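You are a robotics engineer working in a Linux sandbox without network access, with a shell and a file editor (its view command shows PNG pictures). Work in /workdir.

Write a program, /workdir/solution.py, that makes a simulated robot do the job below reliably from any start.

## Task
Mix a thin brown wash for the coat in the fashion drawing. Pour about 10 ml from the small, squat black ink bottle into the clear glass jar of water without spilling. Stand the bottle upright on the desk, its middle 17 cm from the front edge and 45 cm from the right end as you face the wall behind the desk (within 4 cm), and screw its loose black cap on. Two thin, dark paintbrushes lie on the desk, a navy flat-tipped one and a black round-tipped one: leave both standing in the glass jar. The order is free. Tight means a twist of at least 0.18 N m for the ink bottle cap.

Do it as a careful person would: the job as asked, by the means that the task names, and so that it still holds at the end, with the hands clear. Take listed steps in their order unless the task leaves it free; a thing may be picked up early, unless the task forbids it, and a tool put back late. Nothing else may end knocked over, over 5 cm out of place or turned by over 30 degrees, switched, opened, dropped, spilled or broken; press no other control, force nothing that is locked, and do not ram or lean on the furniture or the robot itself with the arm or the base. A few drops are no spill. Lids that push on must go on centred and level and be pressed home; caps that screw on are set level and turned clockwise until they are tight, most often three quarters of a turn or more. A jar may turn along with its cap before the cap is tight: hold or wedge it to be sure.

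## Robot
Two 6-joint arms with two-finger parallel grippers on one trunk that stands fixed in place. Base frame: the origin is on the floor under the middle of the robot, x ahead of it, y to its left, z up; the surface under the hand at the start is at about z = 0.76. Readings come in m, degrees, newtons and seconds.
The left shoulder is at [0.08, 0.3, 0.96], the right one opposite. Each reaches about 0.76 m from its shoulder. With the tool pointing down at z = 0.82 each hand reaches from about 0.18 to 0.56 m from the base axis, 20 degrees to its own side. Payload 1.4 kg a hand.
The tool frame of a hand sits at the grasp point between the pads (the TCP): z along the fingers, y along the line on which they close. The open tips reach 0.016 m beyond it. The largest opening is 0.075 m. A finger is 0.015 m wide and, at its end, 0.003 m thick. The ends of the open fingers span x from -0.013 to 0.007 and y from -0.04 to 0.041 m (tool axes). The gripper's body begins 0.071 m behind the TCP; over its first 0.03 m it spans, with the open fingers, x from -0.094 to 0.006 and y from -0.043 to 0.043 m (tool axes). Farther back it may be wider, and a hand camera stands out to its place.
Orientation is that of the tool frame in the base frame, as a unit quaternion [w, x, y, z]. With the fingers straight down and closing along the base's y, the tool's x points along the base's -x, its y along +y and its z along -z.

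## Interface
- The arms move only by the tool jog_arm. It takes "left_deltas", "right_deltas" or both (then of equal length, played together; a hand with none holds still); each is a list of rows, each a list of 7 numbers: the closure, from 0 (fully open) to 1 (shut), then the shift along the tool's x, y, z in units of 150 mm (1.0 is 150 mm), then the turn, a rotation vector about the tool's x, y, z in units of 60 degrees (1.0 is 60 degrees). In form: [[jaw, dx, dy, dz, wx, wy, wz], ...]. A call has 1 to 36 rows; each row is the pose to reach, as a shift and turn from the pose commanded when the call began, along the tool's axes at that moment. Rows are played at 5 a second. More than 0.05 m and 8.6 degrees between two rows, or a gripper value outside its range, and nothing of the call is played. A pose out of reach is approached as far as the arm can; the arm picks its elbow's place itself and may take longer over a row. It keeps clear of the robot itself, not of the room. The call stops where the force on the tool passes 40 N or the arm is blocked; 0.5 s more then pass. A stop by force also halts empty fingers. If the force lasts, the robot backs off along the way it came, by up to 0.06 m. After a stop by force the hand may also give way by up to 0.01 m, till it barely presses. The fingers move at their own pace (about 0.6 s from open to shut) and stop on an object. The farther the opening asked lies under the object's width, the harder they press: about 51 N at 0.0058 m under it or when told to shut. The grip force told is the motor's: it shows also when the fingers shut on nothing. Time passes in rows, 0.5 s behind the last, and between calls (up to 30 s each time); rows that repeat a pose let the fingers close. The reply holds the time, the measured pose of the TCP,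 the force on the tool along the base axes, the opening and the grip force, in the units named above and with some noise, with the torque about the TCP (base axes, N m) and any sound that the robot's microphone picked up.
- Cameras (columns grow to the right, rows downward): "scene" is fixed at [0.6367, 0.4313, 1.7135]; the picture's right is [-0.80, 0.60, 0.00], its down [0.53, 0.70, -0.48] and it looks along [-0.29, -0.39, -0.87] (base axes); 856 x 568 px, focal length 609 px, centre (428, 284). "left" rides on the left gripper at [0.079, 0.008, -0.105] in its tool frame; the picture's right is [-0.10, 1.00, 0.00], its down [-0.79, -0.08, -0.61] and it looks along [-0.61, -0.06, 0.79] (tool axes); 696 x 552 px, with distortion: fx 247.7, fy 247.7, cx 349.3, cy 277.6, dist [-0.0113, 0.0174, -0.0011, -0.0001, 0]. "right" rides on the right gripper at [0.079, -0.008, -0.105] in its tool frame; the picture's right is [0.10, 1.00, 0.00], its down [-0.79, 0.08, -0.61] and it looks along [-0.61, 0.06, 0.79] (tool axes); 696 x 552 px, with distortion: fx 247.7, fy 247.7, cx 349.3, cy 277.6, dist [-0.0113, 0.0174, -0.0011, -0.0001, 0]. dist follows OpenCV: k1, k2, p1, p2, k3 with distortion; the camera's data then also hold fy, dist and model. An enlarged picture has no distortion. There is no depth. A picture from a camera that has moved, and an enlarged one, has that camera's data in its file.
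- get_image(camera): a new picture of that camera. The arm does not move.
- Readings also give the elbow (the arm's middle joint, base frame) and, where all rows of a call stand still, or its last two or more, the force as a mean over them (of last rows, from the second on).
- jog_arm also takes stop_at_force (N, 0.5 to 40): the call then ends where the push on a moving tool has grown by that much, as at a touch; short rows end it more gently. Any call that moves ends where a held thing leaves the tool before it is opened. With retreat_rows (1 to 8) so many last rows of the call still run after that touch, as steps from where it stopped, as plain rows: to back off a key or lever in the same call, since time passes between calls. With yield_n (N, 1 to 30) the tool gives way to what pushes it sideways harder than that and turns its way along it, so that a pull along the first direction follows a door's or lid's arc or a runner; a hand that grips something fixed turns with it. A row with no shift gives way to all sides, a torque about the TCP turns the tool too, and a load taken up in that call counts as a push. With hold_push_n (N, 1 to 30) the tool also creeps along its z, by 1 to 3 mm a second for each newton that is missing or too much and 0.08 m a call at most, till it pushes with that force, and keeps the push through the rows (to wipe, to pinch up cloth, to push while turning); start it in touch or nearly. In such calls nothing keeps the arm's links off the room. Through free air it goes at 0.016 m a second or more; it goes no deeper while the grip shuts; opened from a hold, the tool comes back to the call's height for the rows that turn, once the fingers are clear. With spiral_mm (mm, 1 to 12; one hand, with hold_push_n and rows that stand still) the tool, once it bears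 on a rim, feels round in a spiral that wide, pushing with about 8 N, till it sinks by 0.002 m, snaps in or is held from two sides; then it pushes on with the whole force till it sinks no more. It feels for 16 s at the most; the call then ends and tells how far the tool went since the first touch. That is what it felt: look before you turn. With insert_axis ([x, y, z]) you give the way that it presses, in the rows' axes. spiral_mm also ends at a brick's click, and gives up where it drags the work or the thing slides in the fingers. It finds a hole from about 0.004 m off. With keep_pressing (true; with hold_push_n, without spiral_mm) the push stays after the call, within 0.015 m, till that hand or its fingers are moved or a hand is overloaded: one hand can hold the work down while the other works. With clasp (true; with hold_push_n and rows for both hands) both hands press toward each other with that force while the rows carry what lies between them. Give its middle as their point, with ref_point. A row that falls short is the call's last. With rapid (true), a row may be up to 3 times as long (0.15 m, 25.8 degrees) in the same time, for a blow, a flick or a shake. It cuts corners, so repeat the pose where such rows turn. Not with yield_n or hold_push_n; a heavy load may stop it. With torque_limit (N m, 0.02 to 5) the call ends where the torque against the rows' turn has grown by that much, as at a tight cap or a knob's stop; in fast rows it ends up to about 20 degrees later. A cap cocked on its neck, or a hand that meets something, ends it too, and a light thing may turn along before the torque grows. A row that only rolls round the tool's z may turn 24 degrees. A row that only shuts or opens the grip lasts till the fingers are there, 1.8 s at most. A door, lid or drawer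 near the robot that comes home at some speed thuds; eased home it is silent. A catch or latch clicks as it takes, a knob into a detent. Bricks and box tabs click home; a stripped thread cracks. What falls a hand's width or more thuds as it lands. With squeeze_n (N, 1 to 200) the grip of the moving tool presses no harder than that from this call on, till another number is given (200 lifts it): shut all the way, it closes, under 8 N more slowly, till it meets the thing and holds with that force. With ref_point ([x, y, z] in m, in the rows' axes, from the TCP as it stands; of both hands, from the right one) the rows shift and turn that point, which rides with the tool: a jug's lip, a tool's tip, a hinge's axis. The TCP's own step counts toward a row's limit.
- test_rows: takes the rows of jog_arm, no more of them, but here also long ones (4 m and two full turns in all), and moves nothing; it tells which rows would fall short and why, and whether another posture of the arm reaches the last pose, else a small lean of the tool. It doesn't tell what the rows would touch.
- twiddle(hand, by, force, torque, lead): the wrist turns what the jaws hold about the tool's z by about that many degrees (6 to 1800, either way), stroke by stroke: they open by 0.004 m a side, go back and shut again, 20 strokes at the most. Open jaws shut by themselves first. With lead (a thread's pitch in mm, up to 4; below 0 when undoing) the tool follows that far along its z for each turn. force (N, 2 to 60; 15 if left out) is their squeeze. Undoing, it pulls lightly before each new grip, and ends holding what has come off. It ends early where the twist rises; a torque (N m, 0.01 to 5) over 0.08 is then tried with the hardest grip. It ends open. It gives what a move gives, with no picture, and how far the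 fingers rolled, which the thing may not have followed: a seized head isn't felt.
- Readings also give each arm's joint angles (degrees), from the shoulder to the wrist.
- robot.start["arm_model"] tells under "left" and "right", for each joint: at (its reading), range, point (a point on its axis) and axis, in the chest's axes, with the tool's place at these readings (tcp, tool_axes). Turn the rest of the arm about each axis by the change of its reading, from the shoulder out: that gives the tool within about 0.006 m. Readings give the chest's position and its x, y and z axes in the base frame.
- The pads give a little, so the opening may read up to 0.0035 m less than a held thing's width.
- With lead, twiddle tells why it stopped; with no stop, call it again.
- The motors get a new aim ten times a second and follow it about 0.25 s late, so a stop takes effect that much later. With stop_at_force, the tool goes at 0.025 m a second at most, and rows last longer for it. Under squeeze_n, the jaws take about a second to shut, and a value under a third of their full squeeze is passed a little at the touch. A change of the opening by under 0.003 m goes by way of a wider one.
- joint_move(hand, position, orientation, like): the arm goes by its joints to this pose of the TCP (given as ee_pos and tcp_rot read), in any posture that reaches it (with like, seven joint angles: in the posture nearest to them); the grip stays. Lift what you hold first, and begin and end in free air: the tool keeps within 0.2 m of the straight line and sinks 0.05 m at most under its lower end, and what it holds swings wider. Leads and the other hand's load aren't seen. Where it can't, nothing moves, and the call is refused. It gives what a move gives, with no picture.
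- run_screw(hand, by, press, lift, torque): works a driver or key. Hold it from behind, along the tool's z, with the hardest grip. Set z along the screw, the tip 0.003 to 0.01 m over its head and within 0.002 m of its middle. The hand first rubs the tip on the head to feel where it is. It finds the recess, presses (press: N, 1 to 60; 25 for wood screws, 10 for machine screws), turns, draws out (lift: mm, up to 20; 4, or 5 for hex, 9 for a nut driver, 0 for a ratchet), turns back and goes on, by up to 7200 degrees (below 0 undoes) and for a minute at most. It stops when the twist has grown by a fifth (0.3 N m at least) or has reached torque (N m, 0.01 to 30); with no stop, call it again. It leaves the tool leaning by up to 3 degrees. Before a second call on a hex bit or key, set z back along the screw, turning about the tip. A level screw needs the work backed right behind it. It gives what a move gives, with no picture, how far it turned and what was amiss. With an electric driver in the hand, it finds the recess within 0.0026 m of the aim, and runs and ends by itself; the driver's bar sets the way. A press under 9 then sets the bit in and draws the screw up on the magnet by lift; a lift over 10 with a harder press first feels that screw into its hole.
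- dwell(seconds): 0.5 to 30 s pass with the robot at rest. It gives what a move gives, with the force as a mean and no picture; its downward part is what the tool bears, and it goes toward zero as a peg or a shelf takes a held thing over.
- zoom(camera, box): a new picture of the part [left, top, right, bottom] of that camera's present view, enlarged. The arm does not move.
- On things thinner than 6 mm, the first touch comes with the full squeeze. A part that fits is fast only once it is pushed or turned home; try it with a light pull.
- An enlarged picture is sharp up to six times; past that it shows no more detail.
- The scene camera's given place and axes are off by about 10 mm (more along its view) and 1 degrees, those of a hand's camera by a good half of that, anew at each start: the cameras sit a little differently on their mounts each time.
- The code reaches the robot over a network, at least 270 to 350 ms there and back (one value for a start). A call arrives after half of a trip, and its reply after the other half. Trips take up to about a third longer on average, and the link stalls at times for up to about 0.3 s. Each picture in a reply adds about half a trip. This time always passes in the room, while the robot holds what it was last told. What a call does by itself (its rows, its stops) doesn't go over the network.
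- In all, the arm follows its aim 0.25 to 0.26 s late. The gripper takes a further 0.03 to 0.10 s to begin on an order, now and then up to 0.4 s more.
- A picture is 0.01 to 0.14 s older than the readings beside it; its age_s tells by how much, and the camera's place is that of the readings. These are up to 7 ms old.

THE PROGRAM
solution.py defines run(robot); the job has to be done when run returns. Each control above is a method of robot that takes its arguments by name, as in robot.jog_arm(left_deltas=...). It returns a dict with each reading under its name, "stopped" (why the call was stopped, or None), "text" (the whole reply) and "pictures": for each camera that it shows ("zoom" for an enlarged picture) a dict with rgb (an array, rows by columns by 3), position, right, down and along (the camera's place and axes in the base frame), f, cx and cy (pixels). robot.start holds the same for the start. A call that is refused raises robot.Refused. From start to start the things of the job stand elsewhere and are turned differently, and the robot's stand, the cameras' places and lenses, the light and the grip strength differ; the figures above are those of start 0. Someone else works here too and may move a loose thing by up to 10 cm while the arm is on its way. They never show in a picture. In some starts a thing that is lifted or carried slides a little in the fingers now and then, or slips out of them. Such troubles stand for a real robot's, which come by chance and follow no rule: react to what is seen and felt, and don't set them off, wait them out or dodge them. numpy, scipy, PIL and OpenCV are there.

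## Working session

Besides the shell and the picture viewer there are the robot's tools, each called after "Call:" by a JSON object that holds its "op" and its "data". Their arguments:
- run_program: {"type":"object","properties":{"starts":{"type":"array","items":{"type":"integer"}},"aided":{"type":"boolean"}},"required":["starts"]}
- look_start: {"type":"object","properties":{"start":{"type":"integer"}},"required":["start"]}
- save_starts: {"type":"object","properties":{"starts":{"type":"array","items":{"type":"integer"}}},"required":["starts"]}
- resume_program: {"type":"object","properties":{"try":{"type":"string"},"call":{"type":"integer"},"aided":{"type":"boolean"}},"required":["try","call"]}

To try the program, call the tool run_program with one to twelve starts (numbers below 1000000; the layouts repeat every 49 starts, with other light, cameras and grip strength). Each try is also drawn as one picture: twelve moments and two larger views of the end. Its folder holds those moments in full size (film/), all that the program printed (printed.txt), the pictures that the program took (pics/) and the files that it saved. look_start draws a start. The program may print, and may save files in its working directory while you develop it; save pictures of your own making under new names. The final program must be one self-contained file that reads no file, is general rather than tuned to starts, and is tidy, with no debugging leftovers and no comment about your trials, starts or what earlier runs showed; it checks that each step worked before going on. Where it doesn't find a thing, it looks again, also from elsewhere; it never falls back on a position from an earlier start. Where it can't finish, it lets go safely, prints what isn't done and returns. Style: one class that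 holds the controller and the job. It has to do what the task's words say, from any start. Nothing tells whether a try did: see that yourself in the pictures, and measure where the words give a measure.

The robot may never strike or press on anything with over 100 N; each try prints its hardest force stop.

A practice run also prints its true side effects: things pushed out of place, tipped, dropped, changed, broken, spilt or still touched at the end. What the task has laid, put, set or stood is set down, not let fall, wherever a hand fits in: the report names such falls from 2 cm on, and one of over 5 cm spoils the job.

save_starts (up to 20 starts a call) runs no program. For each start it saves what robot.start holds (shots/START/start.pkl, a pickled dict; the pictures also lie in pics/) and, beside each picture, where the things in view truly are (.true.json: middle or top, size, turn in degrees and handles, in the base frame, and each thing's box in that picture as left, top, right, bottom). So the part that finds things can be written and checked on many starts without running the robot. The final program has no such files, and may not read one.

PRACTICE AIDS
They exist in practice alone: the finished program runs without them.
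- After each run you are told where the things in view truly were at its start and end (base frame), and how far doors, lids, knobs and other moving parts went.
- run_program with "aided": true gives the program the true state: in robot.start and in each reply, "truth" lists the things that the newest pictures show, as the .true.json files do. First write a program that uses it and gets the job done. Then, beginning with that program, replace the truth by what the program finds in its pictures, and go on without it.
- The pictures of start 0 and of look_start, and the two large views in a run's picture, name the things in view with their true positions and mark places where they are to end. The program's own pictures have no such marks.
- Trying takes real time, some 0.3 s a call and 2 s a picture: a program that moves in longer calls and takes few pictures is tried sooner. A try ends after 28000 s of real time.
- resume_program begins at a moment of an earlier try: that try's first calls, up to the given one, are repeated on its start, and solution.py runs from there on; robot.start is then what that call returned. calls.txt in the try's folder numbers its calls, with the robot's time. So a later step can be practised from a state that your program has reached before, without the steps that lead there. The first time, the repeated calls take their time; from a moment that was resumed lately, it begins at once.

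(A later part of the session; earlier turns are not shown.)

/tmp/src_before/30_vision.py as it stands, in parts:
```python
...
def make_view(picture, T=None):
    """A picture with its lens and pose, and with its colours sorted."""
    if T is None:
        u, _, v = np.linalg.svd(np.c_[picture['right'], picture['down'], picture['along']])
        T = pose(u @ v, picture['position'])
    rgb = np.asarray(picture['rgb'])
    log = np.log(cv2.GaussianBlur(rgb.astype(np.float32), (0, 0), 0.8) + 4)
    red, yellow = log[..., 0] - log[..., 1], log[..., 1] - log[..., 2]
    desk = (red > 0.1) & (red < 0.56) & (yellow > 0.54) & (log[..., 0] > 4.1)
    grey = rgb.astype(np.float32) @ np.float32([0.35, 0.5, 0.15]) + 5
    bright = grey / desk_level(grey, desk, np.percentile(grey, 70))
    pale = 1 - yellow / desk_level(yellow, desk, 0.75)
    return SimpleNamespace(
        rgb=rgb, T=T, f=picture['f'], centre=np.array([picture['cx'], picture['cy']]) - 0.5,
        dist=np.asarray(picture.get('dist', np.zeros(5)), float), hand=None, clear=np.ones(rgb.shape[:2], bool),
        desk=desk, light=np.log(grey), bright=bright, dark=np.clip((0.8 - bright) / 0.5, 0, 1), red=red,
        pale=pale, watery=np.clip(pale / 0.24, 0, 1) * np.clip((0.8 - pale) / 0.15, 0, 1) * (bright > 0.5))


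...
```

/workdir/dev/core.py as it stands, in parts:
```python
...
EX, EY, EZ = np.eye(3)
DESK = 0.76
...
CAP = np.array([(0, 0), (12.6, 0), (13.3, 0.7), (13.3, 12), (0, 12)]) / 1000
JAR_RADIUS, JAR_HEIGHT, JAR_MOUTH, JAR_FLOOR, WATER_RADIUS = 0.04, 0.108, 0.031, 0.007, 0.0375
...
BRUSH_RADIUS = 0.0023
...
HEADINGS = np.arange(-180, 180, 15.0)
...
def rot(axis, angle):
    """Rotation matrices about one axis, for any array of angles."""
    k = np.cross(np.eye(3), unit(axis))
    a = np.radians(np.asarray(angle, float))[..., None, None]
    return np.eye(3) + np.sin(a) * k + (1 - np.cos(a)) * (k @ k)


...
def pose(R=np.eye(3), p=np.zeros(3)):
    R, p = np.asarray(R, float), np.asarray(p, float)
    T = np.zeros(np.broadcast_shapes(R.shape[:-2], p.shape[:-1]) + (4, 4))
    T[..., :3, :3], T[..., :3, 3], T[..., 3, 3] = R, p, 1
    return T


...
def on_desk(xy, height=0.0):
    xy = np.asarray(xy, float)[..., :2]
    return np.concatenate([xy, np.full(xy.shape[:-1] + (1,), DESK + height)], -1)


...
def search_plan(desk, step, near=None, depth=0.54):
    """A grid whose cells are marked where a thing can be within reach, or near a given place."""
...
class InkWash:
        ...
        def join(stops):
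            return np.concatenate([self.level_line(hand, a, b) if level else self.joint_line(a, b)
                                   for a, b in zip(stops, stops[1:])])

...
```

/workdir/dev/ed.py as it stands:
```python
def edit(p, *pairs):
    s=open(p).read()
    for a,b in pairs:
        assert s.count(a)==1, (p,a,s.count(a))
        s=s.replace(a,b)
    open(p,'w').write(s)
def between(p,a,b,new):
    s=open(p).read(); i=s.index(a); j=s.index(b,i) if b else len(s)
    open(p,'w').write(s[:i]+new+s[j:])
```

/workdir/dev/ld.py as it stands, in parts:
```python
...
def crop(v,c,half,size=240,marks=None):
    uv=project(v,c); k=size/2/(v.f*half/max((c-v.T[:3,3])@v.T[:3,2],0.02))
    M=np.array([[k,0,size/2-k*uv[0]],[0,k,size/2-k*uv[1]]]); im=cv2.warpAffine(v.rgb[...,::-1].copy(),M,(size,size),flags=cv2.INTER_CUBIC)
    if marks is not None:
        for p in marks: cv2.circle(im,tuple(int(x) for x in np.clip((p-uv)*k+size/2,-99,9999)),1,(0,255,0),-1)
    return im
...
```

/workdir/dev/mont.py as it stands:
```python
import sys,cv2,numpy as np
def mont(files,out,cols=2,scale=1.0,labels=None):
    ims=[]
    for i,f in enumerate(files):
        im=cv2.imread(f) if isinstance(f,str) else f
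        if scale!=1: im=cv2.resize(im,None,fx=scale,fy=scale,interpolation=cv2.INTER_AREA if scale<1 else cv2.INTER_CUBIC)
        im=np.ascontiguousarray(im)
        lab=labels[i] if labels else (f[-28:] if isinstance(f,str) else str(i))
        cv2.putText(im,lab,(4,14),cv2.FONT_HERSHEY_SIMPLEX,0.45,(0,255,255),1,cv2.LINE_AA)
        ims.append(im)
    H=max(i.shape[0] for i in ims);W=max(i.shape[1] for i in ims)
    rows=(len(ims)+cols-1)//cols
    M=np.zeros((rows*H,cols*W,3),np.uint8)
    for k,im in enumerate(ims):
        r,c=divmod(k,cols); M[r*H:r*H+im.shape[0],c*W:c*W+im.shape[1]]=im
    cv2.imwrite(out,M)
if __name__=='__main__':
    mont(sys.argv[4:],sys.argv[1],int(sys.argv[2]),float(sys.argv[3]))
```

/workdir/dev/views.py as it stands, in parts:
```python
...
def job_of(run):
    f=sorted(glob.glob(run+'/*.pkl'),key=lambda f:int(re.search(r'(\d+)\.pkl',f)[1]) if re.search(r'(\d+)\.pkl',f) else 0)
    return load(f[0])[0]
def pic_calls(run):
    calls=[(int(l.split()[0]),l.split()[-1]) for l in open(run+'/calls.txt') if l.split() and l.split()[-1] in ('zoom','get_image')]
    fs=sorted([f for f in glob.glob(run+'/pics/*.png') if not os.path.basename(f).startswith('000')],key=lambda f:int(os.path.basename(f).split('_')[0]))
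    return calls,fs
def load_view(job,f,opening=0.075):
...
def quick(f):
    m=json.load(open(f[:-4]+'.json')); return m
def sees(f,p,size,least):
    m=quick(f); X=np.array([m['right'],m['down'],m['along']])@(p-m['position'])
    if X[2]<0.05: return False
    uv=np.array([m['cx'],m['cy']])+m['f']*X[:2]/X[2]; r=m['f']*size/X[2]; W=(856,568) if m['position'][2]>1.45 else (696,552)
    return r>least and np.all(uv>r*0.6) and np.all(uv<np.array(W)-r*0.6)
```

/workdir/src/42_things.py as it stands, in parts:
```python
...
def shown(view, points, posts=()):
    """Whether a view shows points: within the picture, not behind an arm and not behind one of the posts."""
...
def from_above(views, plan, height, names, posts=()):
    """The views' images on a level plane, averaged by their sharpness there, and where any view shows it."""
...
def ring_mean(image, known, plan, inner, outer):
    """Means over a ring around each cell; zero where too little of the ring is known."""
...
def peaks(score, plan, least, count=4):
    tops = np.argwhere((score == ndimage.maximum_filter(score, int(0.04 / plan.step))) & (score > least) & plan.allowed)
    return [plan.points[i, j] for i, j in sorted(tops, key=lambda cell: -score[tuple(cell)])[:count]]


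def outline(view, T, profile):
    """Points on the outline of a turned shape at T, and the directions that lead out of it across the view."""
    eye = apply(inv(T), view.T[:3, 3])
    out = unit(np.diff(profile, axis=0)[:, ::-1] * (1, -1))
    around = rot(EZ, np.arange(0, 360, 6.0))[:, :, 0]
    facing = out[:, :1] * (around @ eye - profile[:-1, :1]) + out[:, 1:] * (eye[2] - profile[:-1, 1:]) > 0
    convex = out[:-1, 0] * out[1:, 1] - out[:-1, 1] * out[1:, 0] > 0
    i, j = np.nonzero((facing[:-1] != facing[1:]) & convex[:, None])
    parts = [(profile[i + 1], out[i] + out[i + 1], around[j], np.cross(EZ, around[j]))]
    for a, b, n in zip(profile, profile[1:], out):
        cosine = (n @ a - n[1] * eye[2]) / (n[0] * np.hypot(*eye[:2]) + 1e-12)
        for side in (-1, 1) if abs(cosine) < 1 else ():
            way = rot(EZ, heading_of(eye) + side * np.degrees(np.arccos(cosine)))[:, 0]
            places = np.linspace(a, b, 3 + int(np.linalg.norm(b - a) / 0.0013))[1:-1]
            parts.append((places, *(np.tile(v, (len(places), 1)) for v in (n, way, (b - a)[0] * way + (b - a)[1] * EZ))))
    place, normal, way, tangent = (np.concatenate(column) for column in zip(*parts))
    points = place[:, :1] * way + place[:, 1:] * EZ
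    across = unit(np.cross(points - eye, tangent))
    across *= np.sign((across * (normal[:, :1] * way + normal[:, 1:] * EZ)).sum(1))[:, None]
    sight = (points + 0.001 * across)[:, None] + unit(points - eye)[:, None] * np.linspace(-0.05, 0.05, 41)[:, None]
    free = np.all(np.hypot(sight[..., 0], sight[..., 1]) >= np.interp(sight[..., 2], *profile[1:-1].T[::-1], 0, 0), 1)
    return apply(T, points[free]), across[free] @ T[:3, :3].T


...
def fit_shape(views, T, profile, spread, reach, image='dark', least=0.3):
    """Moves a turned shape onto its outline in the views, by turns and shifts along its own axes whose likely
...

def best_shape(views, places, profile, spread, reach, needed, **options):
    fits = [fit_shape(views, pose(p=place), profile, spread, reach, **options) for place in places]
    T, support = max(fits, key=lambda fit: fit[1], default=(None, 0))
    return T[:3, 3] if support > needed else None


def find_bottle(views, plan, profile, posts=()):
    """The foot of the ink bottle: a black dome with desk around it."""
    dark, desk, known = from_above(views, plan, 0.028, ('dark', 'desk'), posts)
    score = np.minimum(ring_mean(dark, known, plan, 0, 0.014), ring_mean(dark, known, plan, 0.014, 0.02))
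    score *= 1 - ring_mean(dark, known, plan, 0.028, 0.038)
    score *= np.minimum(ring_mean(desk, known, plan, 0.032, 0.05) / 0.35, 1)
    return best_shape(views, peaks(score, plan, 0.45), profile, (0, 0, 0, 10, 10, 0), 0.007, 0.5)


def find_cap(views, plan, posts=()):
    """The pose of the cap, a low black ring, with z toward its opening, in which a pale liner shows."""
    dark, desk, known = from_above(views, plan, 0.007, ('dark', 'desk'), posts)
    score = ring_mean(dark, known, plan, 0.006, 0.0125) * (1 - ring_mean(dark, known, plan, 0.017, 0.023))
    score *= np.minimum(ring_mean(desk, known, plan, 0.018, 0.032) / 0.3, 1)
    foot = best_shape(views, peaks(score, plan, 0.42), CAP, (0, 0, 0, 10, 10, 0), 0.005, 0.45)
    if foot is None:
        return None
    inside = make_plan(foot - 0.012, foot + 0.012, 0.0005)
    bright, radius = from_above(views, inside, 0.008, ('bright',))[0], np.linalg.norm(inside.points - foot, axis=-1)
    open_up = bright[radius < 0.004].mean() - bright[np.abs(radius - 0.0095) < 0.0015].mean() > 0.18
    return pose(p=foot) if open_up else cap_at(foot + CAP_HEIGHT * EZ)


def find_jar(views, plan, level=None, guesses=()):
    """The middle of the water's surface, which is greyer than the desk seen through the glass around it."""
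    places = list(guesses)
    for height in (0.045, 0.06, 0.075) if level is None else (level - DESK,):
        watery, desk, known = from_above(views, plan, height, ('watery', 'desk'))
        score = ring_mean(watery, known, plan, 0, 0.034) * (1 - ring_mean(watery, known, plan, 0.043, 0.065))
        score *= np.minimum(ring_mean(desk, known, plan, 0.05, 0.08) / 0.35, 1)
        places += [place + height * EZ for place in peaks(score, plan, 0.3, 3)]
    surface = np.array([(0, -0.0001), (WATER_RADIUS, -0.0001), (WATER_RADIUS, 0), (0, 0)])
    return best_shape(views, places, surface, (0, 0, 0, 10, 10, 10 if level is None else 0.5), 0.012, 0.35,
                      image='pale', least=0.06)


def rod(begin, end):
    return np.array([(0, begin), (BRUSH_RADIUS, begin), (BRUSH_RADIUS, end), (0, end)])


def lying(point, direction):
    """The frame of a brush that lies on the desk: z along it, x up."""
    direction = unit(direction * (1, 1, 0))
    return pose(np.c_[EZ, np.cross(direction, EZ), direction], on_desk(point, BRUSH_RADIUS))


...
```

```bash
cd /workdir && cat dev/e8.py; for d in runs/024* runs/025* runs/026*; do echo == $d; cat $d/printed.txt | cut -c1-220; done; cat dev/t28.py; cat dev/t25.py
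```

```text
def run(robot):
    global OVERHANG
    job, ex = resumed(Talk, robot); hand, heading = ex['hand'], ex['heading']; o = OTHER[hand]
    vs = open('/workdir/dev/variants.txt').read().split('\n'); open('/workdir/dev/variants.txt', 'w').write('\n'.join(vs[1:]))
    OVERHANG, speed = map(float, vs[0].split()); print('variant', vs[0])
    P = job.place('jar') + 0.125 * EZ
    C = job.camera(o); d = unit(P - C[:3, 3]); want = C[:3, :3] @ unit([0, -0.35, 1])
    ax = np.cross(want, d)
    job.slide(o, pivot(rot(ax, np.degrees(np.arcsin(np.linalg.norm(ax)))), C[:3, 3]) @ job.tcp(o))
    job.tip(hand, heading, 60, 0.3)
    job.tip(hand, heading, 68, 0.3)
    job.settle(hand, job.pouring(hand, job.held[hand], heading, np.array(68.0)), 0.0015)
    uv = project(make_view(job.lenses[o], job.camera(o)), job.place('jar') + 0.095 * EZ)
    box = [int(x) for x in np.r_[uv - (80, 63), uv + (80, 63)]]
    got = [robot.zoom(camera=o, box=box)]
    job.tip(hand, heading, POUR_TILT, speed)
    got += [(robot.zoom(camera=o, box=box)) for k in range(1)]
    job.call('dwell', seconds=3)
    job.tip(hand, heading, 50, 0.6)
    got.append(robot.zoom(camera=o, box=box))
    for k, r in enumerate(got): cv2.imwrite('side%03d.png' % k, r['pictures']['zoom']['rgb'][..., ::-1])
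== runs/024_start4
resuming /workdir/runs/020_start4/tipped084.key 0.00040000000000006697
turn 21.659870940187915
[86 178s] tip (np.float64(7.5), 68, 0.3) 68.0 lip [  4.1  -0.1 144.9]
DUMP tipped087 after call 87 t 177.8
[88 182s] tip (np.float64(7.5), 90.5, 0.5) 90.6 lip [  2.1  -0.1 129.7]
[90 196s] tip (np.float64(7.5), 50, 0.6) 50.5 lip [  0.1   3.2 158.4]
== runs/025_start4
resuming /workdir/runs/020_start4/tipped084.key 0.00040000000000006697
variant 0.012 0.5
[86 177s] tip (np.float64(7.5), 60, 0.3) 59.5 lip [-11.   -1.4 148.3]
[87 180s] tip (np.float64(7.5), 68, 0.3) 67.7 lip [-13.   -2.2 143. ]
[89 185s] tip (np.float64(7.5), 90.5, 0.5) 90.5 lip [-10.7  -3.  130.1]
[91 194s] tip (np.float64(7.5), 50, 0.6) 50.4 lip [-14.4   1.5 158. ]
== runs/026_start4
resuming /workdir/runs/020_start4/tipped084.key 0.00040000000000006697
variant -0.016 0.5
[86 176s] tip (np.float64(7.5), 60, 0.3) 59.4 lip [ 15.8   1.8 143.2]
[87 179s] tip (np.float64(7.5), 68, 0.3) 67.6 lip [ 15.3   1.  142.1]
[90 186s] tip (np.float64(7.5), 90.5, 0.5) 90.5 lip [ 17.    1.4 130.4]
[92 195s] tip (np.float64(7.5), 50, 0.6) 50.6 lip [ 13.5   5.6 158.8]
exec(open('/workdir/dev/views.py').read())
ims=[];labs=[]
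for s in map(int,sys.argv[1:]):
    run=f'/workdir/runs/017_start{s}'; job=job_of(run); jar=job.place('jar'); calls,fs=pic_calls(run); print(s,len(calls),len(fs))
    after=int(re.search(r'\[(\d+) .*> start_cap',open(run+'/printed.txt').read())[1])
    sel=[(c[0],f) for c,f in zip(calls,fs) if c[0]>after and ('zoom' not in f or quick(f)['position'][2]>1.45) and sees(f,jar+0.04*EZ,0.06,25)]
    print([c for c,f in sel])
    for c,f in [sel[int(k)] for k in np.linspace(0,len(sel)-1,6)]:
        v=load_view(job,f)
        if v is None: continue
        prof=np.array([(0,0.004),(0.038,0.004),(0.038,0.0645),(0,0.0645)])
        ims.append(crop(v,jar+0.05*EZ,0.085,300,project(v,outline(v,pose(p=jar),prof)[0][::3])));labs.append(f'{s} {c}')
M(ims,'/workdir/view/a.png',6,1,labs)
exec(open('/workdir/dev/ld.py').read())
import json,glob,re,os
from mont import mont as M
def zooms(run):
    calls=[int(l.split()[0]) for l in open(run+'/calls.txt') if l.split() and l.split()[-1]=='zoom']
    fs=sorted(glob.glob(run+'/pics/*_zoom.png'),key=lambda f:int(os.path.basename(f).split('_')[0]))
    return dict(zip(calls,fs))
def view_of(f,T):
    j=json.load(open(f[:-4]+'.json')); j['rgb']=cv2.imread(f)[...,::-1].copy(); return make_view(j,T)
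def held_sets(starts):
  for s in starts:
    run=f'/workdir/runs/017_start{s}'; job,_=load(sorted(glob.glob(run+'/pour*.pkl'))[0]); Z=zooms(run); capped=False; group=None
    for l in open(run+'/printed.txt'):
        if '> run_cap_down' in l: capped=True
        m=re.match(r'\[(\d+) .*\] hold (\w+) bottle \S+ \S+ lean (\d+)',l)
        if m:
            if group: yield group
            group=dict(s=s,hand=m[2],lean=float(m[3]),capped=capped,pics=[],job=job)
        m=re.match(r'\[(\d+) .*\] close (\w+) bottle held sup (\S+).*tilt (\S+) .* (\d+)\)',l)
        if m and group: group['pics'].append((int(m[1]),Z[int(m[1])],float(m[4]),int(m[5])))
    if group: yield group
def tool_view(g,f):
    job=g['job']; v=view_of(f,job.mount(g['hand'])); job.now=dict(job.now); job.now[g['hand']+'_opening']=0.0447; job.mask_own_hand(v,g['hand']); return v
if __name__=='__main__':
  ims=[]
  for g in held_sets([13,1,2,4,5,23,25,43]):
    prof=CAPPED if g['capped'] else BOTTLE; T0=None
    for n,f,tilt,true in g['pics']:
        v=tool_view(g,f)
        if T0 is None:
            c=[]
            for lean in {g['lean'],-g['lean']}:
                R=leaning(0,lean); T=inv(pose(R,0.018*EZ-R@PAD)); T=between_pads(T)
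                c.append((fit_shape([v],T,prof,(0.3,1,0,4,0.5,4),0.008,least=0.25)[1],lean,T))
            T0=max(c,key=lambda x:x[0])[2]; print(g['s'],g['hand'],'lean',max(c,key=lambda x:x[0])[1],'capped',g['capped'])
        P=pose(p=0.024*EZ); pr=prof-(0,0.024)
        out=[]
        for spread in ((0.3,3,0,4,0.5,4),(0.3,12,0,5,0.5,5)):
            T,sup=fit_shape([v],T0@P,pr,spread,0.008,least=0.25)
            T,sup=fit_shape([v],T,pr,spread,0.004,least=0.25)
            D=inv(T0@P)@T; out.append('sup %.2f x %5.1f z %5.1f rot %5.1f'%(sup,D[0,3]*1000,D[2,3]*1000,turn_of(D[:3,:3])[1]))
        print('   ',n,' | '.join(out),'| tilt',tilt,true)
```

```bash
cd /workdir && python3 - <<'E'
import sys; sys.path.insert(0,'dev')
from ed import *
between('src/42_things.py','def find_jar(','def rod(','''def find_clear_water(views, plan, level, guesses):
    """Clear water shows as a surface that is greyer than the desk seen through the glass around it."""
    places = list(guesses)
    for height in (0.045, 0.06, 0.075) if level is None else (level - DESK,):
        watery, desk, known = from_above(views, plan, height, ('watery', 'desk'))
        score = ring_mean(watery, known, plan, 0, 0.034) * (1 - ring_mean(watery, known, plan, 0.043, 0.065))
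        score *= np.minimum(ring_mean(desk, known, plan, 0.05, 0.08) / 0.35, 1)
        places += [place + height * EZ for place in peaks(score, plan, 0.3, 3)]
    spread = (0, 0, 0, 10, 10, 10 if level is None else 0.5)
    return [fit_shape(views, pose(p=place), rod(-0.0001, 0, WATER_RADIUS), spread, 0.012, 'pale', 0.06) for place in places]


def find_inky_water(views, plan, level, guesses):
    """Inky water shows as a dark body."""
    dark, known = from_above(views, plan, (level - DESK) / 2, ('dark',))
    score = ring_mean(dark, known, plan, 0, 0.036) * (1 - ring_mean(dark, known, plan, 0.06, 0.08))
    places = list(guesses) + [on_desk(place, level - DESK) for place in peaks(score, plan, 0.3, 3)]
    body = rod(DESK + 0.004 - level, 0.002, WATER_RADIUS + 0.0005)
    return [fit_shape(views, pose(p=place), body, (0, 0, 0, 10, 10, 0.5), 0.012, 'dark', 0.2) for place in places]


def find_jar(views, plan, level=None, guesses=()):
    """The middle of the surface of the water in the jar."""
    fits = find_clear_water(views, plan, level, guesses)
    if level is not None:
        fits += find_inky_water(views, plan, level, guesses)
    return best_place(fits, 0.35)


''')
edit('src/42_things.py',
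('''def best_shape(views, places, profile, spread, reach, needed, **options):
    fits = [fit_shape(views, pose(p=place), profile, spread, reach, **options) for place in places]
    T, support''','''def best_place(fits, needed):
    T, support'''),
('''    return best_shape(views, peaks(score, plan, 0.45), profile, (0, 0, 0, 10, 10, 0), 0.007, 0.5)''',
'''    return best_place([fit_shape(views, pose(p=place), profile, (0, 0, 0, 10, 10, 0), 0.007)
                       for place in peaks(score, plan, 0.45)], 0.5)'''),
('''    foot = best_shape(views, peaks(score, plan, 0.42), CAP, (0, 0, 0, 10, 10, 0), 0.005, 0.45)''',
'''    foot = best_place([fit_shape(views, pose(p=place), CAP, (0, 0, 0, 10, 10, 0), 0.005)
                       for place in peaks(score, plan, 0.42)], 0.45)'''),
('''def rod(begin, end):
    return np.array([(0, begin), (BRUSH_RADIUS, begin), (BRUSH_RADIUS, end), (0, end)])


''',''),
('''def outline(view, T, profile):''','''def rod(begin, end, radius=BRUSH_RADIUS):
    return np.array([(0, begin), (radius, begin), (radius, end), (0, end)])


def outline(view, T, profile):'''))
E
cat dev/ed.py dev/build.sh dev/ld.py; dev/build.sh
cat > dev/t29.py <<'E'
exec(open('/workdir/dev/views.py').read())
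rng=np.random.default_rng(0); ims=[];labs=[]
for s in map(int,sys.argv[1:]):
    run=f'/workdir/runs/017_start{s}'; job=job_of(run); jar=job.place('jar'); calls,fs=pic_calls(run); print('START',s,job.level)
    after=int(re.search(r'\[(\d+) .*> start_cap',open(run+'/printed.txt').read())[1])
    sel=[(c[0],f) for c,f in zip(calls,fs) if c[0]>after and ('zoom' not in f or quick(f)['position'][2]>1.45) and sees(f,jar+0.04*EZ,0.06,25)]
    for c,f in [sel[int(k)] for k in np.linspace(0,len(sel)-1,min(8,len(sel)))]:
        v=load_view(job,f)
        if v is None: continue
        out=[]
        for off in (0,0.06):
            g=on_desk(jar+off*rot(EZ,rng.uniform(0,360))[:,0],job.level-DESK); pl=search_plan(job.desk,0.002,g)
            for fn in (find_clear_water,find_inky_water):
                T,sup=max(fn([v],pl,job.level,[g]),key=lambda f:f[1]); out.append('%.2f %6.1f %6.1f'%(sup,*((T[:3,3]-jar)[:2]*1000)))
        print(c,v.hand or 'scene',' | '.join(out))
        ims.append(crop(v,jar+0.05*EZ,0.085,170));labs.append(f'{s} {c}')
M(ims,'/workdir/view/a.png',10,1,labs)
E
export OMP_NUM_THREADS=1; time python3 dev/t29.py 1 2 4 5 13 23 25 43
```

```text
def edit(p, *pairs):
    s=open(p).read()
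    for a,b in pairs:
        assert s.count(a)==1, (p,a,s.count(a))
        s=s.replace(a,b)
    open(p,'w').write(s)
def between(p,a,b,new):
    s=open(p).read(); i=s.index(a); j=s.index(b,i) if b else len(s)
    open(p,'w').write(s[:i]+new+s[j:])
#!/bin/bash
cd /workdir; cat src/[1-8]*.py ${1:-src/90_run.py} > solution.py; cat src/[1-8]*.py > dev/core.py; python3 -m py_compile solution.py && echo built
import sys,pickle; sys.path.insert(0,'/workdir/dev')
import numpy as np, cv2
from util import start,deskT,truth,mont
from core import *
np.set_printoptions(precision=2,suppress=True,linewidth=200)
exec(open('/workdir/dev/devbase.py').read())
def load(path): return Dev.restore(None,path)
def qs(r,hand):
    j,s=r[hand+'_joint angles'],SIDE[hand]
    return np.array([-s*j[0],j[1],j[3],j[4],-s*(j[5]-90),-s*j[6]])
SURVEYS={0:'007',9:'007',2:'012',15:'012',19:'012',24:'012',32:'012',35:'012',43:'012',47:'012'}
def survey(s): return load(f'/workdir/runs/{SURVEYS[s]}_start{s}/survey.pkl')
def crop(v,c,half,size=240,marks=None):
    uv=project(v,c); k=size/2/(v.f*half/max((c-v.T[:3,3])@v.T[:3,2],0.02))
    M=np.array([[k,0,size/2-k*uv[0]],[0,k,size/2-k*uv[1]]]); im=cv2.warpAffine(v.rgb[...,::-1].copy(),M,(size,size),flags=cv2.INTER_CUBIC)
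    if marks is not None:
        for p in marks: cv2.circle(im,tuple(int(x) for x in np.clip((p-uv)*k+size/2,-99,9999)),1,(0,255,0),-1)
    return im
def seeing(views,c,n=5):
    return sorted([v for v in views if np.all((project(v,c)>20)&(project(v,c)<np.array(v.rgb.shape[1::-1])-20)) and sample(v.clear,project(v,c[None]))[0]>0.5],key=lambda v:np.linalg.norm(v.T[:3,3]-c)/v.f)[:n]
def gauge(s,ex):
    E,ok=find_desk([ex['whole']]+ex['tiles']+ex['views']); return shifted(E,E[:3,:3]@(0,0.0025,0))@inv(deskT(s))
_truth=truth
def truth(s):
    t=_truth(s); D=deskT(s); yaw=turn_of(D[:3,:3])[2]
    for n,c,a in (('ink bottle cap',(0.414,0.642,0.766),-90),('navy flat brush',(0.069,0.67,0.763),-90),('black round brush',(0.23,0.87,0.763),90),
                  ('navy fine liner',(0.406,0.61,0.765),-48),('charcoal pencil',(0.428,0.568,0.764),-37)):
        t.setdefault(n,dict(centre=apply(D,np.array(c)),yaw=a+yaw))
    return t
def fatten(v):
    for k,x in vars(make_view(dict(rgb=v.rgb,f=v.f,cx=0,cy=0),v.T)).items():
        if k not in ('centre','dist','clear','hand','T'): setattr(v,k,x)
def gauge(s,ex):
    E,ok=find_desk([ex['whole']]+ex['tiles']+ex['views']); return E@inv(deskT(s))
built
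START 1 0.821922843332976
140 scene 0.60   -1.3    0.2 | 0.34   -0.6    0.6 | 0.24 -152.5   73.9 | 0.21  -26.2   10.6
166 scene 0.66   -1.2    0.1 | 0.33   -0.3    0.5 | 0.60   31.9  -11.6 | 0.26  -24.9   10.0
168 scene 0.69   32.2  -10.7 | 0.50  -36.1   12.3 | 0.68   32.2  -10.7 | 0.45  -29.0   10.3
172 left 0.89    1.6   -4.8 | 0.94    1.1   -6.1 | 0.52   84.0 -127.3 | 0.85    0.5   -5.7
175 left 0.69   -0.7   -6.6 | 0.55   12.1   -0.1 | 0.37  -31.3   -6.7 | 0.58   11.8   -0.2
178 left 0.55   -2.3   -1.3 | 0.54   14.9    5.0 | 0.35   74.3   -9.1 | 0.55   14.6    4.8
188 right 0.84   -3.5   -1.7 | 0.63   -6.7    2.7 | 0.37   56.5   16.5 | 0.63   -6.8    2.6
201 right 0.53   -1.7    0.5 | 0.67    8.0   21.0 | 0.38  113.1   22.2 | 0.65    8.0   21.0
START 2 0.8226236404246025
104 scene 0.65   -1.7   -2.1 | 0.07   -0.4   -0.6 | 0.65   -1.7   -2.1 | 0.00  -58.0  -15.5
140 scene 0.50   -1.1   -2.4 | 0.12   -1.0   -1.1 | 0.48   -0.9   -2.5 | 0.06  -63.1   37.4
152 left 0.68   -0.5   -7.0 | 0.00    0.0    0.0 | 0.68   -0.5   -7.0 | 0.00   42.6   42.2
205 right 0.00    0.0    0.0 | 0.65  -23.5  -49.5 | 0.00  -36.1  -47.9 | 0.65  -23.6  -49.4
292 scene 0.61   -1.8   -1.9 | 0.20    0.3    0.2 | 0.45   29.2   34.3 | 0.00  -55.6   45.9
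356 right 0.48    2.4    2.9 | 0.19    0.4    0.6 | 0.47    2.4    2.9 | 0.16   87.5  -78.0
364 right 0.54    6.4  -14.1 | 0.70   49.8   75.6 | 0.54    5.0  -12.9 | 0.66   46.1   75.7
390 scene 0.66   -1.9   -1.8 | 0.29    0.3    0.2 | 0.29   26.8   31.4 | 0.00  -40.6   54.0
START 4 0.8224860555515072
104 scene 0.53   22.5    6.5 | 0.40  -20.6   -5.2 | 0.53   22.4    6.4 | 0.41  -20.6   -5.2
173 scene 0.42    4.6    2.8 | 0.34  -19.9   -7.6 | 0.16   52.1   25.9 | 0.34  -19.8   -7.5
214 scene 0.45    4.5    2.8 | 0.34  -19.8   -7.5 | 0.15   50.0   22.9 | 0.34  -19.9   -7.6
243 right 0.76   -3.3   -4.9 | 0.64    2.4    1.6 | 0.22  100.8   74.3 | 0.57    4.6    7.9
293 scene 0.47    4.4    2.7 | 0.36  -19.9   -7.6 | 0.22   48.2   21.1 | 0.36  -19.9   -7.6
328 right 0.53   -7.0    4.8 | 0.42   18.7   -3.5 | 0.00  -21.6   48.9 | 0.42   18.7   -3.6
369 right 0.52   -0.2   -0.2 | 0.47    4.9   -2.4 | 0.32   46.0  -47.5 | 0.45    5.1   -2.0
399 right 0.39   -7.2    2.9 | 0.47   21.1   -1.8 | 0.31   77.9 -134.7 | 0.47   21.1   -1.8
START 5 0.8223270074101221
139 scene 0.34   -1.7   -3.5 | 0.30    0.5    1.8 | 0.21   22.7  -47.8 | 0.29    0.5    1.8
217 scene 0.44    0.4   -4.8 | 0.32   -0.2    2.0 | 0.18   14.1   62.2 | 0.32   -0.2    2.1
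233 left 0.50    3.4    4.9 | 0.61   -5.5  -17.9 | 0.24   57.1 -145.9 | 0.61   -5.5  -17.7
246 right 0.61   -0.4    4.0 | 0.53    0.9    2.8 | 0.13   41.6   59.2 | 0.49    1.2    3.2
256 scene 0.42    1.0   -5.1 | 0.32   -0.0    2.1 | 0.18   11.6  -50.2 | 0.32   -0.0    2.1
266 left 0.00    0.0    0.0 | 0.00    0.0    0.0 | 0.00   56.8   19.3 | 0.00   56.8   19.3
279 right 0.52   -1.3    1.2 | 0.59   -0.5    5.8 | 0.34  137.3  124.0 | 0.51    9.8   12.6
292 right 0.48   24.7   11.2 | 0.57   19.6    5.1 | 0.45   24.8   11.2 | 0.56   19.4    5.0
START 13 0.8219094444038013
119 scene 0.00    3.3   -3.1 | 0.05   66.9 -103.9 | 0.00  -21.0  -60.4 | 0.16  -37.5 -177.7
211 right 0.56   -2.9    4.0 | 0.62   -4.8    3.7 | 0.18   23.9   72.2 | 0.27   -5.6   24.5
291 left 0.61    1.7   -1.0 | 0.67    0.7   -4.1 | 0.21   44.0   42.4 | 0.67    0.6   -4.2
361 scene 0.00   -1.6    8.7 | 0.21 -117.3   76.4 | 0.00   59.8  -25.3 | 0.16  204.6  -84.3
374 left 0.53    1.6    0.2 | 0.92    0.6    0.3 | 0.00   57.6  -16.9 | 0.56   -3.5   18.3
407 scene 0.00   -8.4    9.9 | 0.19 -114.6   75.3 | 0.00  -59.0   26.4 | 0.20 -116.6   76.8
417 left 0.56   -2.7    2.8 | 0.85   -4.1    0.6 | 0.39  147.1    4.1 | 0.47   18.0  -25.2
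433 right 0.44   -0.6    4.6 | 0.68    0.9    3.9 | 0.00  -58.1   14.9 | 0.68    0.9    3.9
START 23 0.8221078643263273
106 scene 0.53   -0.9   -1.7 | 0.32    1.2    1.0 | 0.23   78.4   73.3 | 0.31   19.5   28.9
268 scene 0.53   -1.1   -2.1 | 0.32   20.0   29.7 | 0.18   15.1  -67.3 | 0.32    1.2    1.0
311 scene 0.48   -1.3   -3.5 | 0.47    1.5    2.2 | 0.08   -9.6  -55.3 | 0.47    1.6    2.3
327 left 0.53    4.4    3.6 | 0.71    5.4    2.8 | 0.39  127.3 -103.2 | 0.59   16.1    5.6
361 left 0.56    1.8   -1.6 | 0.57    0.6   -2.4 | 0.13   -0.2  -52.8 | 0.57    0.6   -2.5
385 right 0.00    0.0    0.0 | 0.00    0.0    0.0 | 0.19   78.0  -15.3 | 0.00   58.8  -12.0
403 left 0.63    3.8   -0.5 | 0.98    2.4    1.4 | 0.00   39.3  -46.3 | 0.98    2.4    1.4
430 right 0.00    0.0    0.0 | 0.23   -2.1    1.1 | 0.00   57.8  -15.9 | 0.00   57.8  -15.9
START 25 0.8224187783387479
129 scene 0.14 -158.4  -58.0 | 0.19  -17.4  -31.1 | 0.00   59.1  -10.3 | 0.19  -16.9  -30.4
132 right 0.50   -3.1   -2.6 | 0.42   -2.4   -0.8 | 0.19   10.5   71.3 | 0.42   -2.4   -0.8
194 right 0.00    0.0    0.0 | 0.00    0.0    0.0 | 0.22   62.6  -50.9 | 0.00    6.6   59.6
212 right 0.50   -2.6   -4.3 | 0.45   -2.7    1.0 | 0.27  -35.1   44.3 | 0.32   -1.1   15.6
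263 right 0.40    0.9   -2.9 | 0.36    0.1    1.4 | 0.15   40.1   62.2 | 0.34    0.4    1.8
285 right 0.53   -1.8   -1.3 | 0.34    0.5    2.8 | 0.34  178.5 -128.4 | 0.34    0.6    2.8
295 scene 0.23 -148.1  -43.9 | 0.21  -17.8  -30.4 | 0.23  -11.4  -62.3 | 0.22  -17.9  -30.4
300 scene 0.26 -148.7  -45.0 | 0.22  -17.9  -30.4 | 0.00   59.0   10.6 | 0.22  -17.8  -30.3
START 43 0.8229594922649621
97 scene 0.53   29.0  -28.3 | 0.36  -16.2   15.2 | 0.53   29.0  -28.3 | 0.36  -16.2   15.1
166 left 0.42    6.5   -4.5 | 0.81   54.7  113.7 | 0.27  -76.0  102.9 | 0.44  -10.7    9.9
272 scene 0.37   -0.7    1.9 | 0.42    0.7   -0.4 | 0.50   29.0  -28.3 | 0.35   -7.3    6.8
314 left 0.56   -3.0   -5.4 | 0.56    0.0   -1.8 | 0.23   49.1   16.2 | 0.56    0.0   -1.9
357 right 0.60   -2.6    3.1 | 0.28  -10.0    1.0 | 0.52    5.2  -21.9 | 0.32   -9.6    0.2
382 left 0.40   -5.0   -0.0 | 0.54   -3.0    1.6 | 0.28  -43.1  -36.9 | 0.55   -3.0    1.5
414 left 0.44   -3.5    3.6 | 0.54   14.0   11.9 | 0.27  140.1  112.8 | 0.45   14.0   11.9
434 right 0.55    2.3    3.1 | 0.87   -1.6    2.9 | 0.44   16.7   78.6 | 0.73   -0.9    7.6
real	0m14.152s
user	0m13.771s
sys	0m0.293s
```

View /workdir/view/a.png

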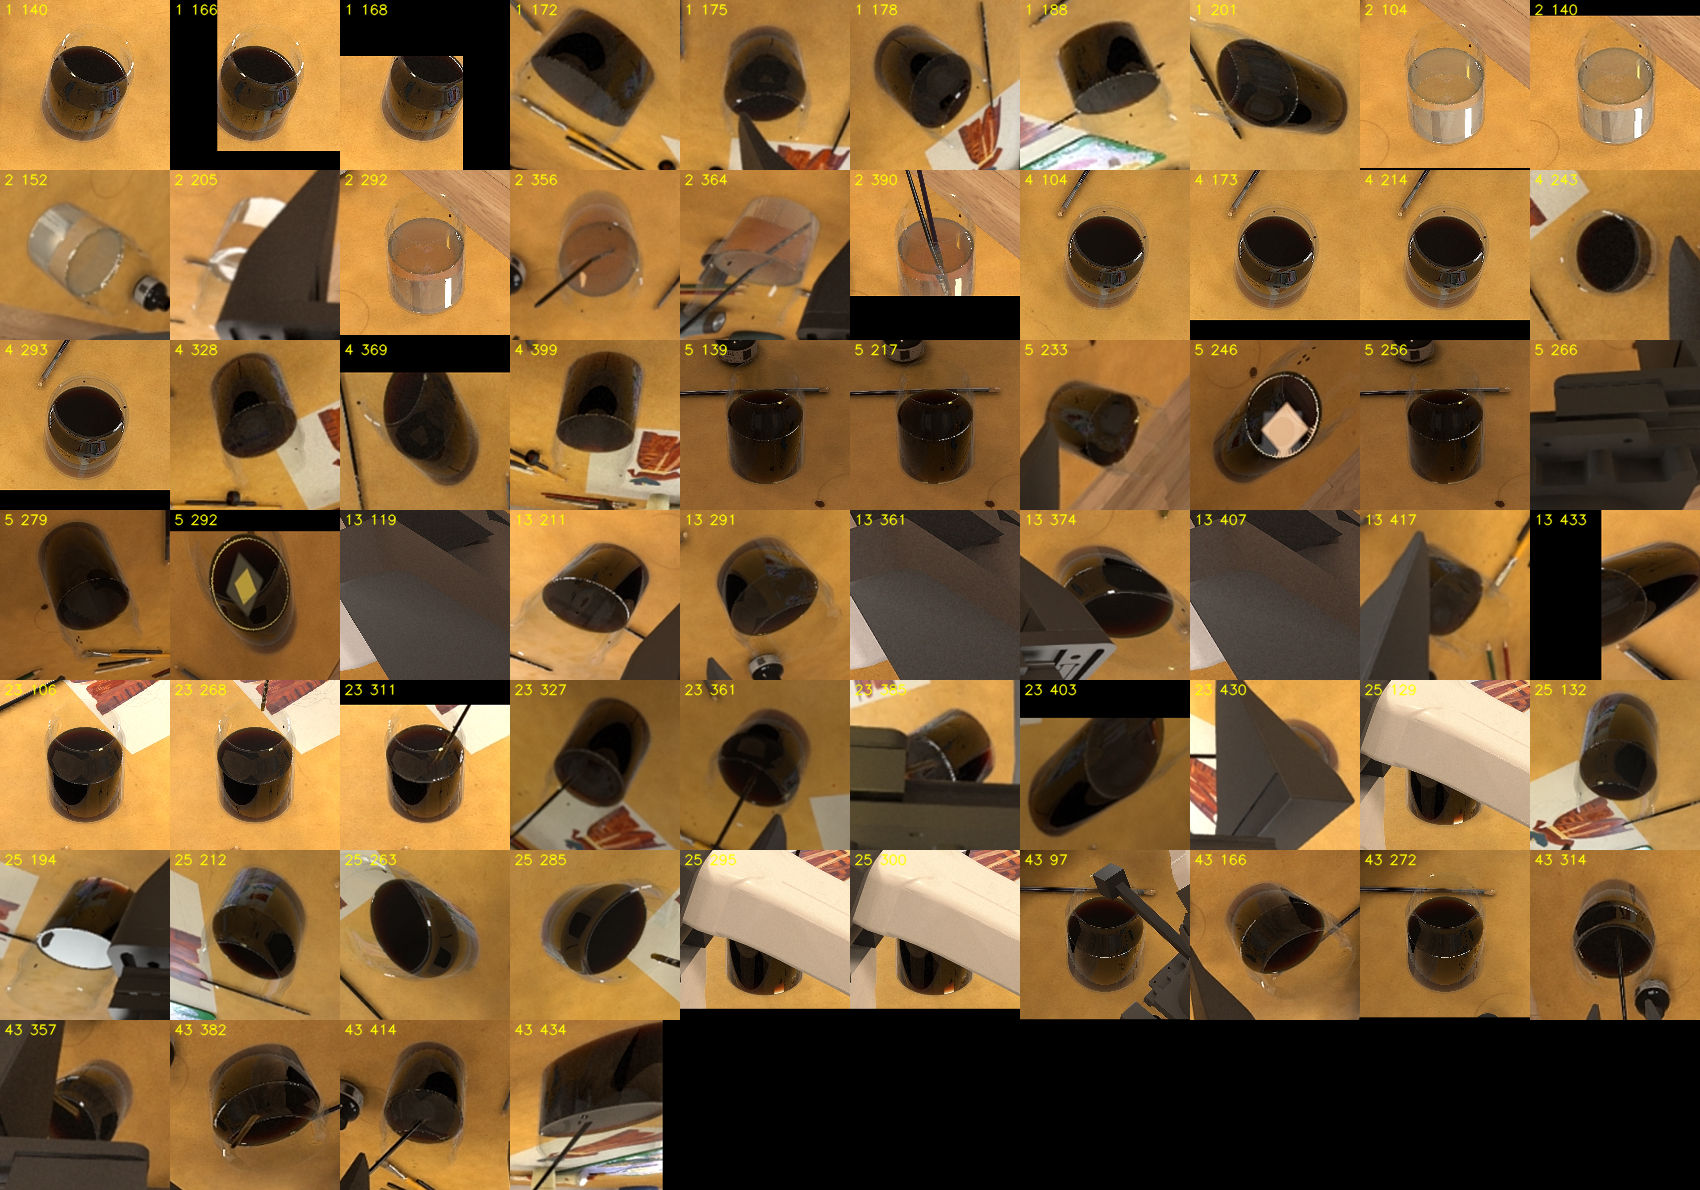

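```bash
cd /workdir && python3 - <<'E'
import sys; sys.path.insert(0,'dev')
from ed import *
between('src/42_things.py','def find_inky_water(','def lying(','''def find_inky_water(views, plan, level):
    """Inky water shows as a dark body, from its surface down to the desk."""
    score = 1
    for height in (0.01, level - DESK):
        inky, desk, known = from_above(views, plan, height, ('inky', 'desk'))
        score = score * ring_mean(inky, known, plan, 0, WATER_RADIUS)
        score *= np.minimum(ring_mean(desk * (1 - inky), known, plan, 0.045, 0.07) / 0.2, 1)
    body = rod(DESK + 0.004 - level, 0.002, WATER_RADIUS + 0.0005)
    return [fit_shape(views, pose(p=on_desk(place, level - DESK)), body, (0, 0, 0, 4, 4, 0), 0.005, 'inky', 0.3)
            for place in peaks(score, plan, 0.45, 2)]


def find_jar(views, plan, level=None, guesses=()):
    """The middle of the surface of the water in the jar."""
    water = None if level is None else best_place(find_inky_water(views, plan, level), 0.3)
    return best_place(find_clear_water(views, plan, level, guesses), 0.35) if water is None else water


''')
edit('src/30_vision.py',('''red=red,
        pale=pale,''','''
        inky=np.clip((0.85 - bright) / 0.25, 0, 1), pale=pale,'''))
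E
dev/build.sh
python3 - <<'E'
s=open('/workdir/dev/t29.py').read()
s=s.replace("""            for fn in (find_clear_water,find_inky_water):
                T,sup=max(fn([v],pl,job.level,[g]),key=lambda f:f[1]);""","""            for fits in (find_inky_water([v],pl,job.level),)+((find_clear_water([v],pl,job.level,[g]),) if s==2 else ()):
                T,sup=max(fits,key=lambda f:f[1],default=(pose(p=jar),-1));""").replace("print(c,v.hand or 'scene',","print(c,v.hand or 'scene','%.2f'%shown(v,on_desk(jar+WATER_RADIUS*rot(EZ,HEADINGS)[...,0],0.062)).mean(),")
open('/workdir/dev/t29.py','w').write(s)
E
export OMP_NUM_THREADS=1; time python3 dev/t29.py 1 2 4 5 13 23 25 43; grep -n "\.red\b" src/*
```

```text
built
START 1 0.821922843332976
140 scene 1.00 0.42   -0.6    0.7 | 0.42   -0.5    0.7
166 scene 1.00 0.44   -0.6    0.6 | 0.44   -0.6    0.6
168 scene 0.62 0.35  -13.5    5.9 | 0.39   -0.4    1.5
172 left 1.00 1.00    0.9   -5.0 | 1.00    1.0   -5.1
175 left 0.83 0.63   -0.4   -2.6 | 0.63   -0.4   -2.6
178 left 1.00 0.66    1.2   -1.9 | 0.67    1.2   -1.9
188 right 1.00 0.97   -5.4    1.6 | 0.97   -5.4    1.8
201 right 1.00 0.84   -2.5    3.8 | 0.84   -2.5    3.8
START 2 0.8226236404246025
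104 scene 1.00 -1.00    0.0    0.0 | 0.65   -1.7   -2.1 | -1.00    0.0    0.0 | 0.65   -1.7   -2.1
140 scene 1.00 -1.00    0.0    0.0 | 0.50   -1.1   -2.4 | -1.00    0.0    0.0 | 0.48   -0.9   -2.5
152 left 1.00 -1.00    0.0    0.0 | 0.68   -0.5   -7.0 | -1.00    0.0    0.0 | 0.68   -0.5   -7.0
205 right 0.12 -1.00    0.0    0.0 | 0.00    0.0    0.0 | -1.00    0.0    0.0 | 0.00  -36.1  -47.9
292 scene 1.00 -1.00    0.0    0.0 | 0.61   -1.8   -1.9 | -1.00    0.0    0.0 | 0.45   29.2   34.3
356 right 1.00 -1.00    0.0    0.0 | 0.48    2.4    2.9 | -1.00    0.0    0.0 | 0.47    2.4    2.9
364 right 0.38 0.60   33.6   76.4 | 0.54    6.4  -14.1 | 0.60   32.3   76.4 | 0.54    5.0  -12.9
390 scene 1.00 -1.00    0.0    0.0 | 0.66   -1.9   -1.8 | -1.00    0.0    0.0 | 0.29   26.8   31.4
START 4 0.8224860555515072
104 scene 1.00 0.42    1.7   -0.1 | 0.43    1.6   -0.0
173 scene 1.00 0.54    1.3    0.2 | 0.54    1.3    0.2
214 scene 1.00 0.54    1.3    0.2 | 0.54    1.3    0.2
243 right 1.00 0.73    1.7    0.9 | 0.74    1.7    0.9
293 scene 1.00 0.55    1.3    0.2 | 0.54    1.3    0.2
328 right 1.00 0.54   -3.7    2.9 | 0.55   -3.7    2.9
369 right 0.83 0.69    4.3   -1.5 | 0.71    4.3   -1.5
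399 right 1.00 0.51   -3.1    1.0 | 0.51   -3.0    0.9
START 5 0.8223270074101221
139 scene 1.00 0.42   -0.2    1.1 | 0.42   -0.2    1.1
217 scene 1.00 0.46   -0.8    1.8 | 0.47   -0.9    1.7
233 left 1.00 0.67   -2.8    1.1 | 0.67   -2.8    1.1
246 right 1.00 0.78    0.2    3.3 | 0.79    0.2    3.2
256 scene 1.00 0.47   -0.5    1.6 | 0.49   -0.9    1.9
266 left 0.00 -1.00    0.0    0.0 | -1.00    0.0    0.0
279 right 1.00 0.68   -0.9    5.2 | 0.68   -1.0    5.2
292 right 1.00 0.60    1.0    1.6 | 0.60    1.0    1.7
START 13 0.8219094444038013
119 scene 1.00 0.04  -53.3  -72.6 | 0.04  -51.5  -73.6
211 right 0.71 0.69   -3.8    3.6 | 0.68   -3.8    3.6
291 left 1.00 0.94   -0.1   -3.9 | 0.94   -0.1   -3.9
361 scene 1.00 0.10  -94.8   71.9 | 0.05  -73.4  -56.9
374 left 0.50 0.98    0.3    0.5 | 0.98    0.3    0.4
407 scene 1.00 0.10  -94.8   72.3 | 0.10  -97.6   74.2
417 left 0.67 0.56   12.9  -17.9 | 0.56   12.8  -17.8
433 right 0.46 0.65    0.3    1.7 | 0.65    0.3    1.8
START 23 0.8221078643263273
106 scene 1.00 0.47    1.2    0.8 | 0.47    1.2    0.8
268 scene 1.00 0.47    1.1    0.8 | 0.47    1.1    0.8
311 scene 1.00 0.56    2.2    3.4 | 0.56    2.2    3.4
327 left 1.00 0.88    6.0    2.8 | 0.87    6.6    2.9
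361 left 1.00 0.91    0.7   -2.8 | 0.94    0.2   -2.2
385 right 0.00 -1.00    0.0    0.0 | -1.00    0.0    0.0
403 left 0.75 0.87    3.3   -0.8 | 0.87    3.3   -0.7
430 right 0.00 -1.00    0.0    0.0 | -1.00    0.0    0.0
START 25 0.8224187783387479
129 scene 1.00 -1.00    0.0    0.0 | -1.00    0.0    0.0
132 right 1.00 0.51   -3.2   -0.4 | 0.51   -3.2   -0.4
194 right 0.00 -1.00    0.0    0.0 | -1.00    0.0    0.0
212 right 1.00 0.64   -3.7    1.2 | 0.65   -3.8    1.3
263 right 1.00 0.39    0.6    2.0 | 0.41    0.6    2.0
285 right 1.00 0.44   -2.2    1.7 | 0.44   -2.2    1.7
295 scene 1.00 -1.00    0.0    0.0 | -1.00    0.0    0.0
300 scene 1.00 -1.00    0.0    0.0 | -1.00    0.0    0.0
START 43 0.8229594922649621
97 scene 1.00 0.45  -14.5   13.3 | 0.46  -14.4   13.2
166 left 0.79 0.67    1.0    0.2 | 0.67    1.0    0.2
272 scene 1.00 0.52    0.5   -0.2 | 0.49   -0.4    0.6
314 left 1.00 0.69    0.0   -2.1 | 0.68    0.0   -2.1
357 right 0.33 0.49   -7.7   -2.0 | 0.50   -7.7   -1.8
382 left 1.00 0.66   -4.0    2.6 | 0.66   -3.9    2.6
414 left 1.00 0.58    4.9    3.3 | 0.58    4.9    3.3
434 right 0.88 0.53   -2.4  -13.6 | 0.53   -2.5  -14.4
real	0m11.125s
user	0m10.894s
sys	0m0.231s
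```

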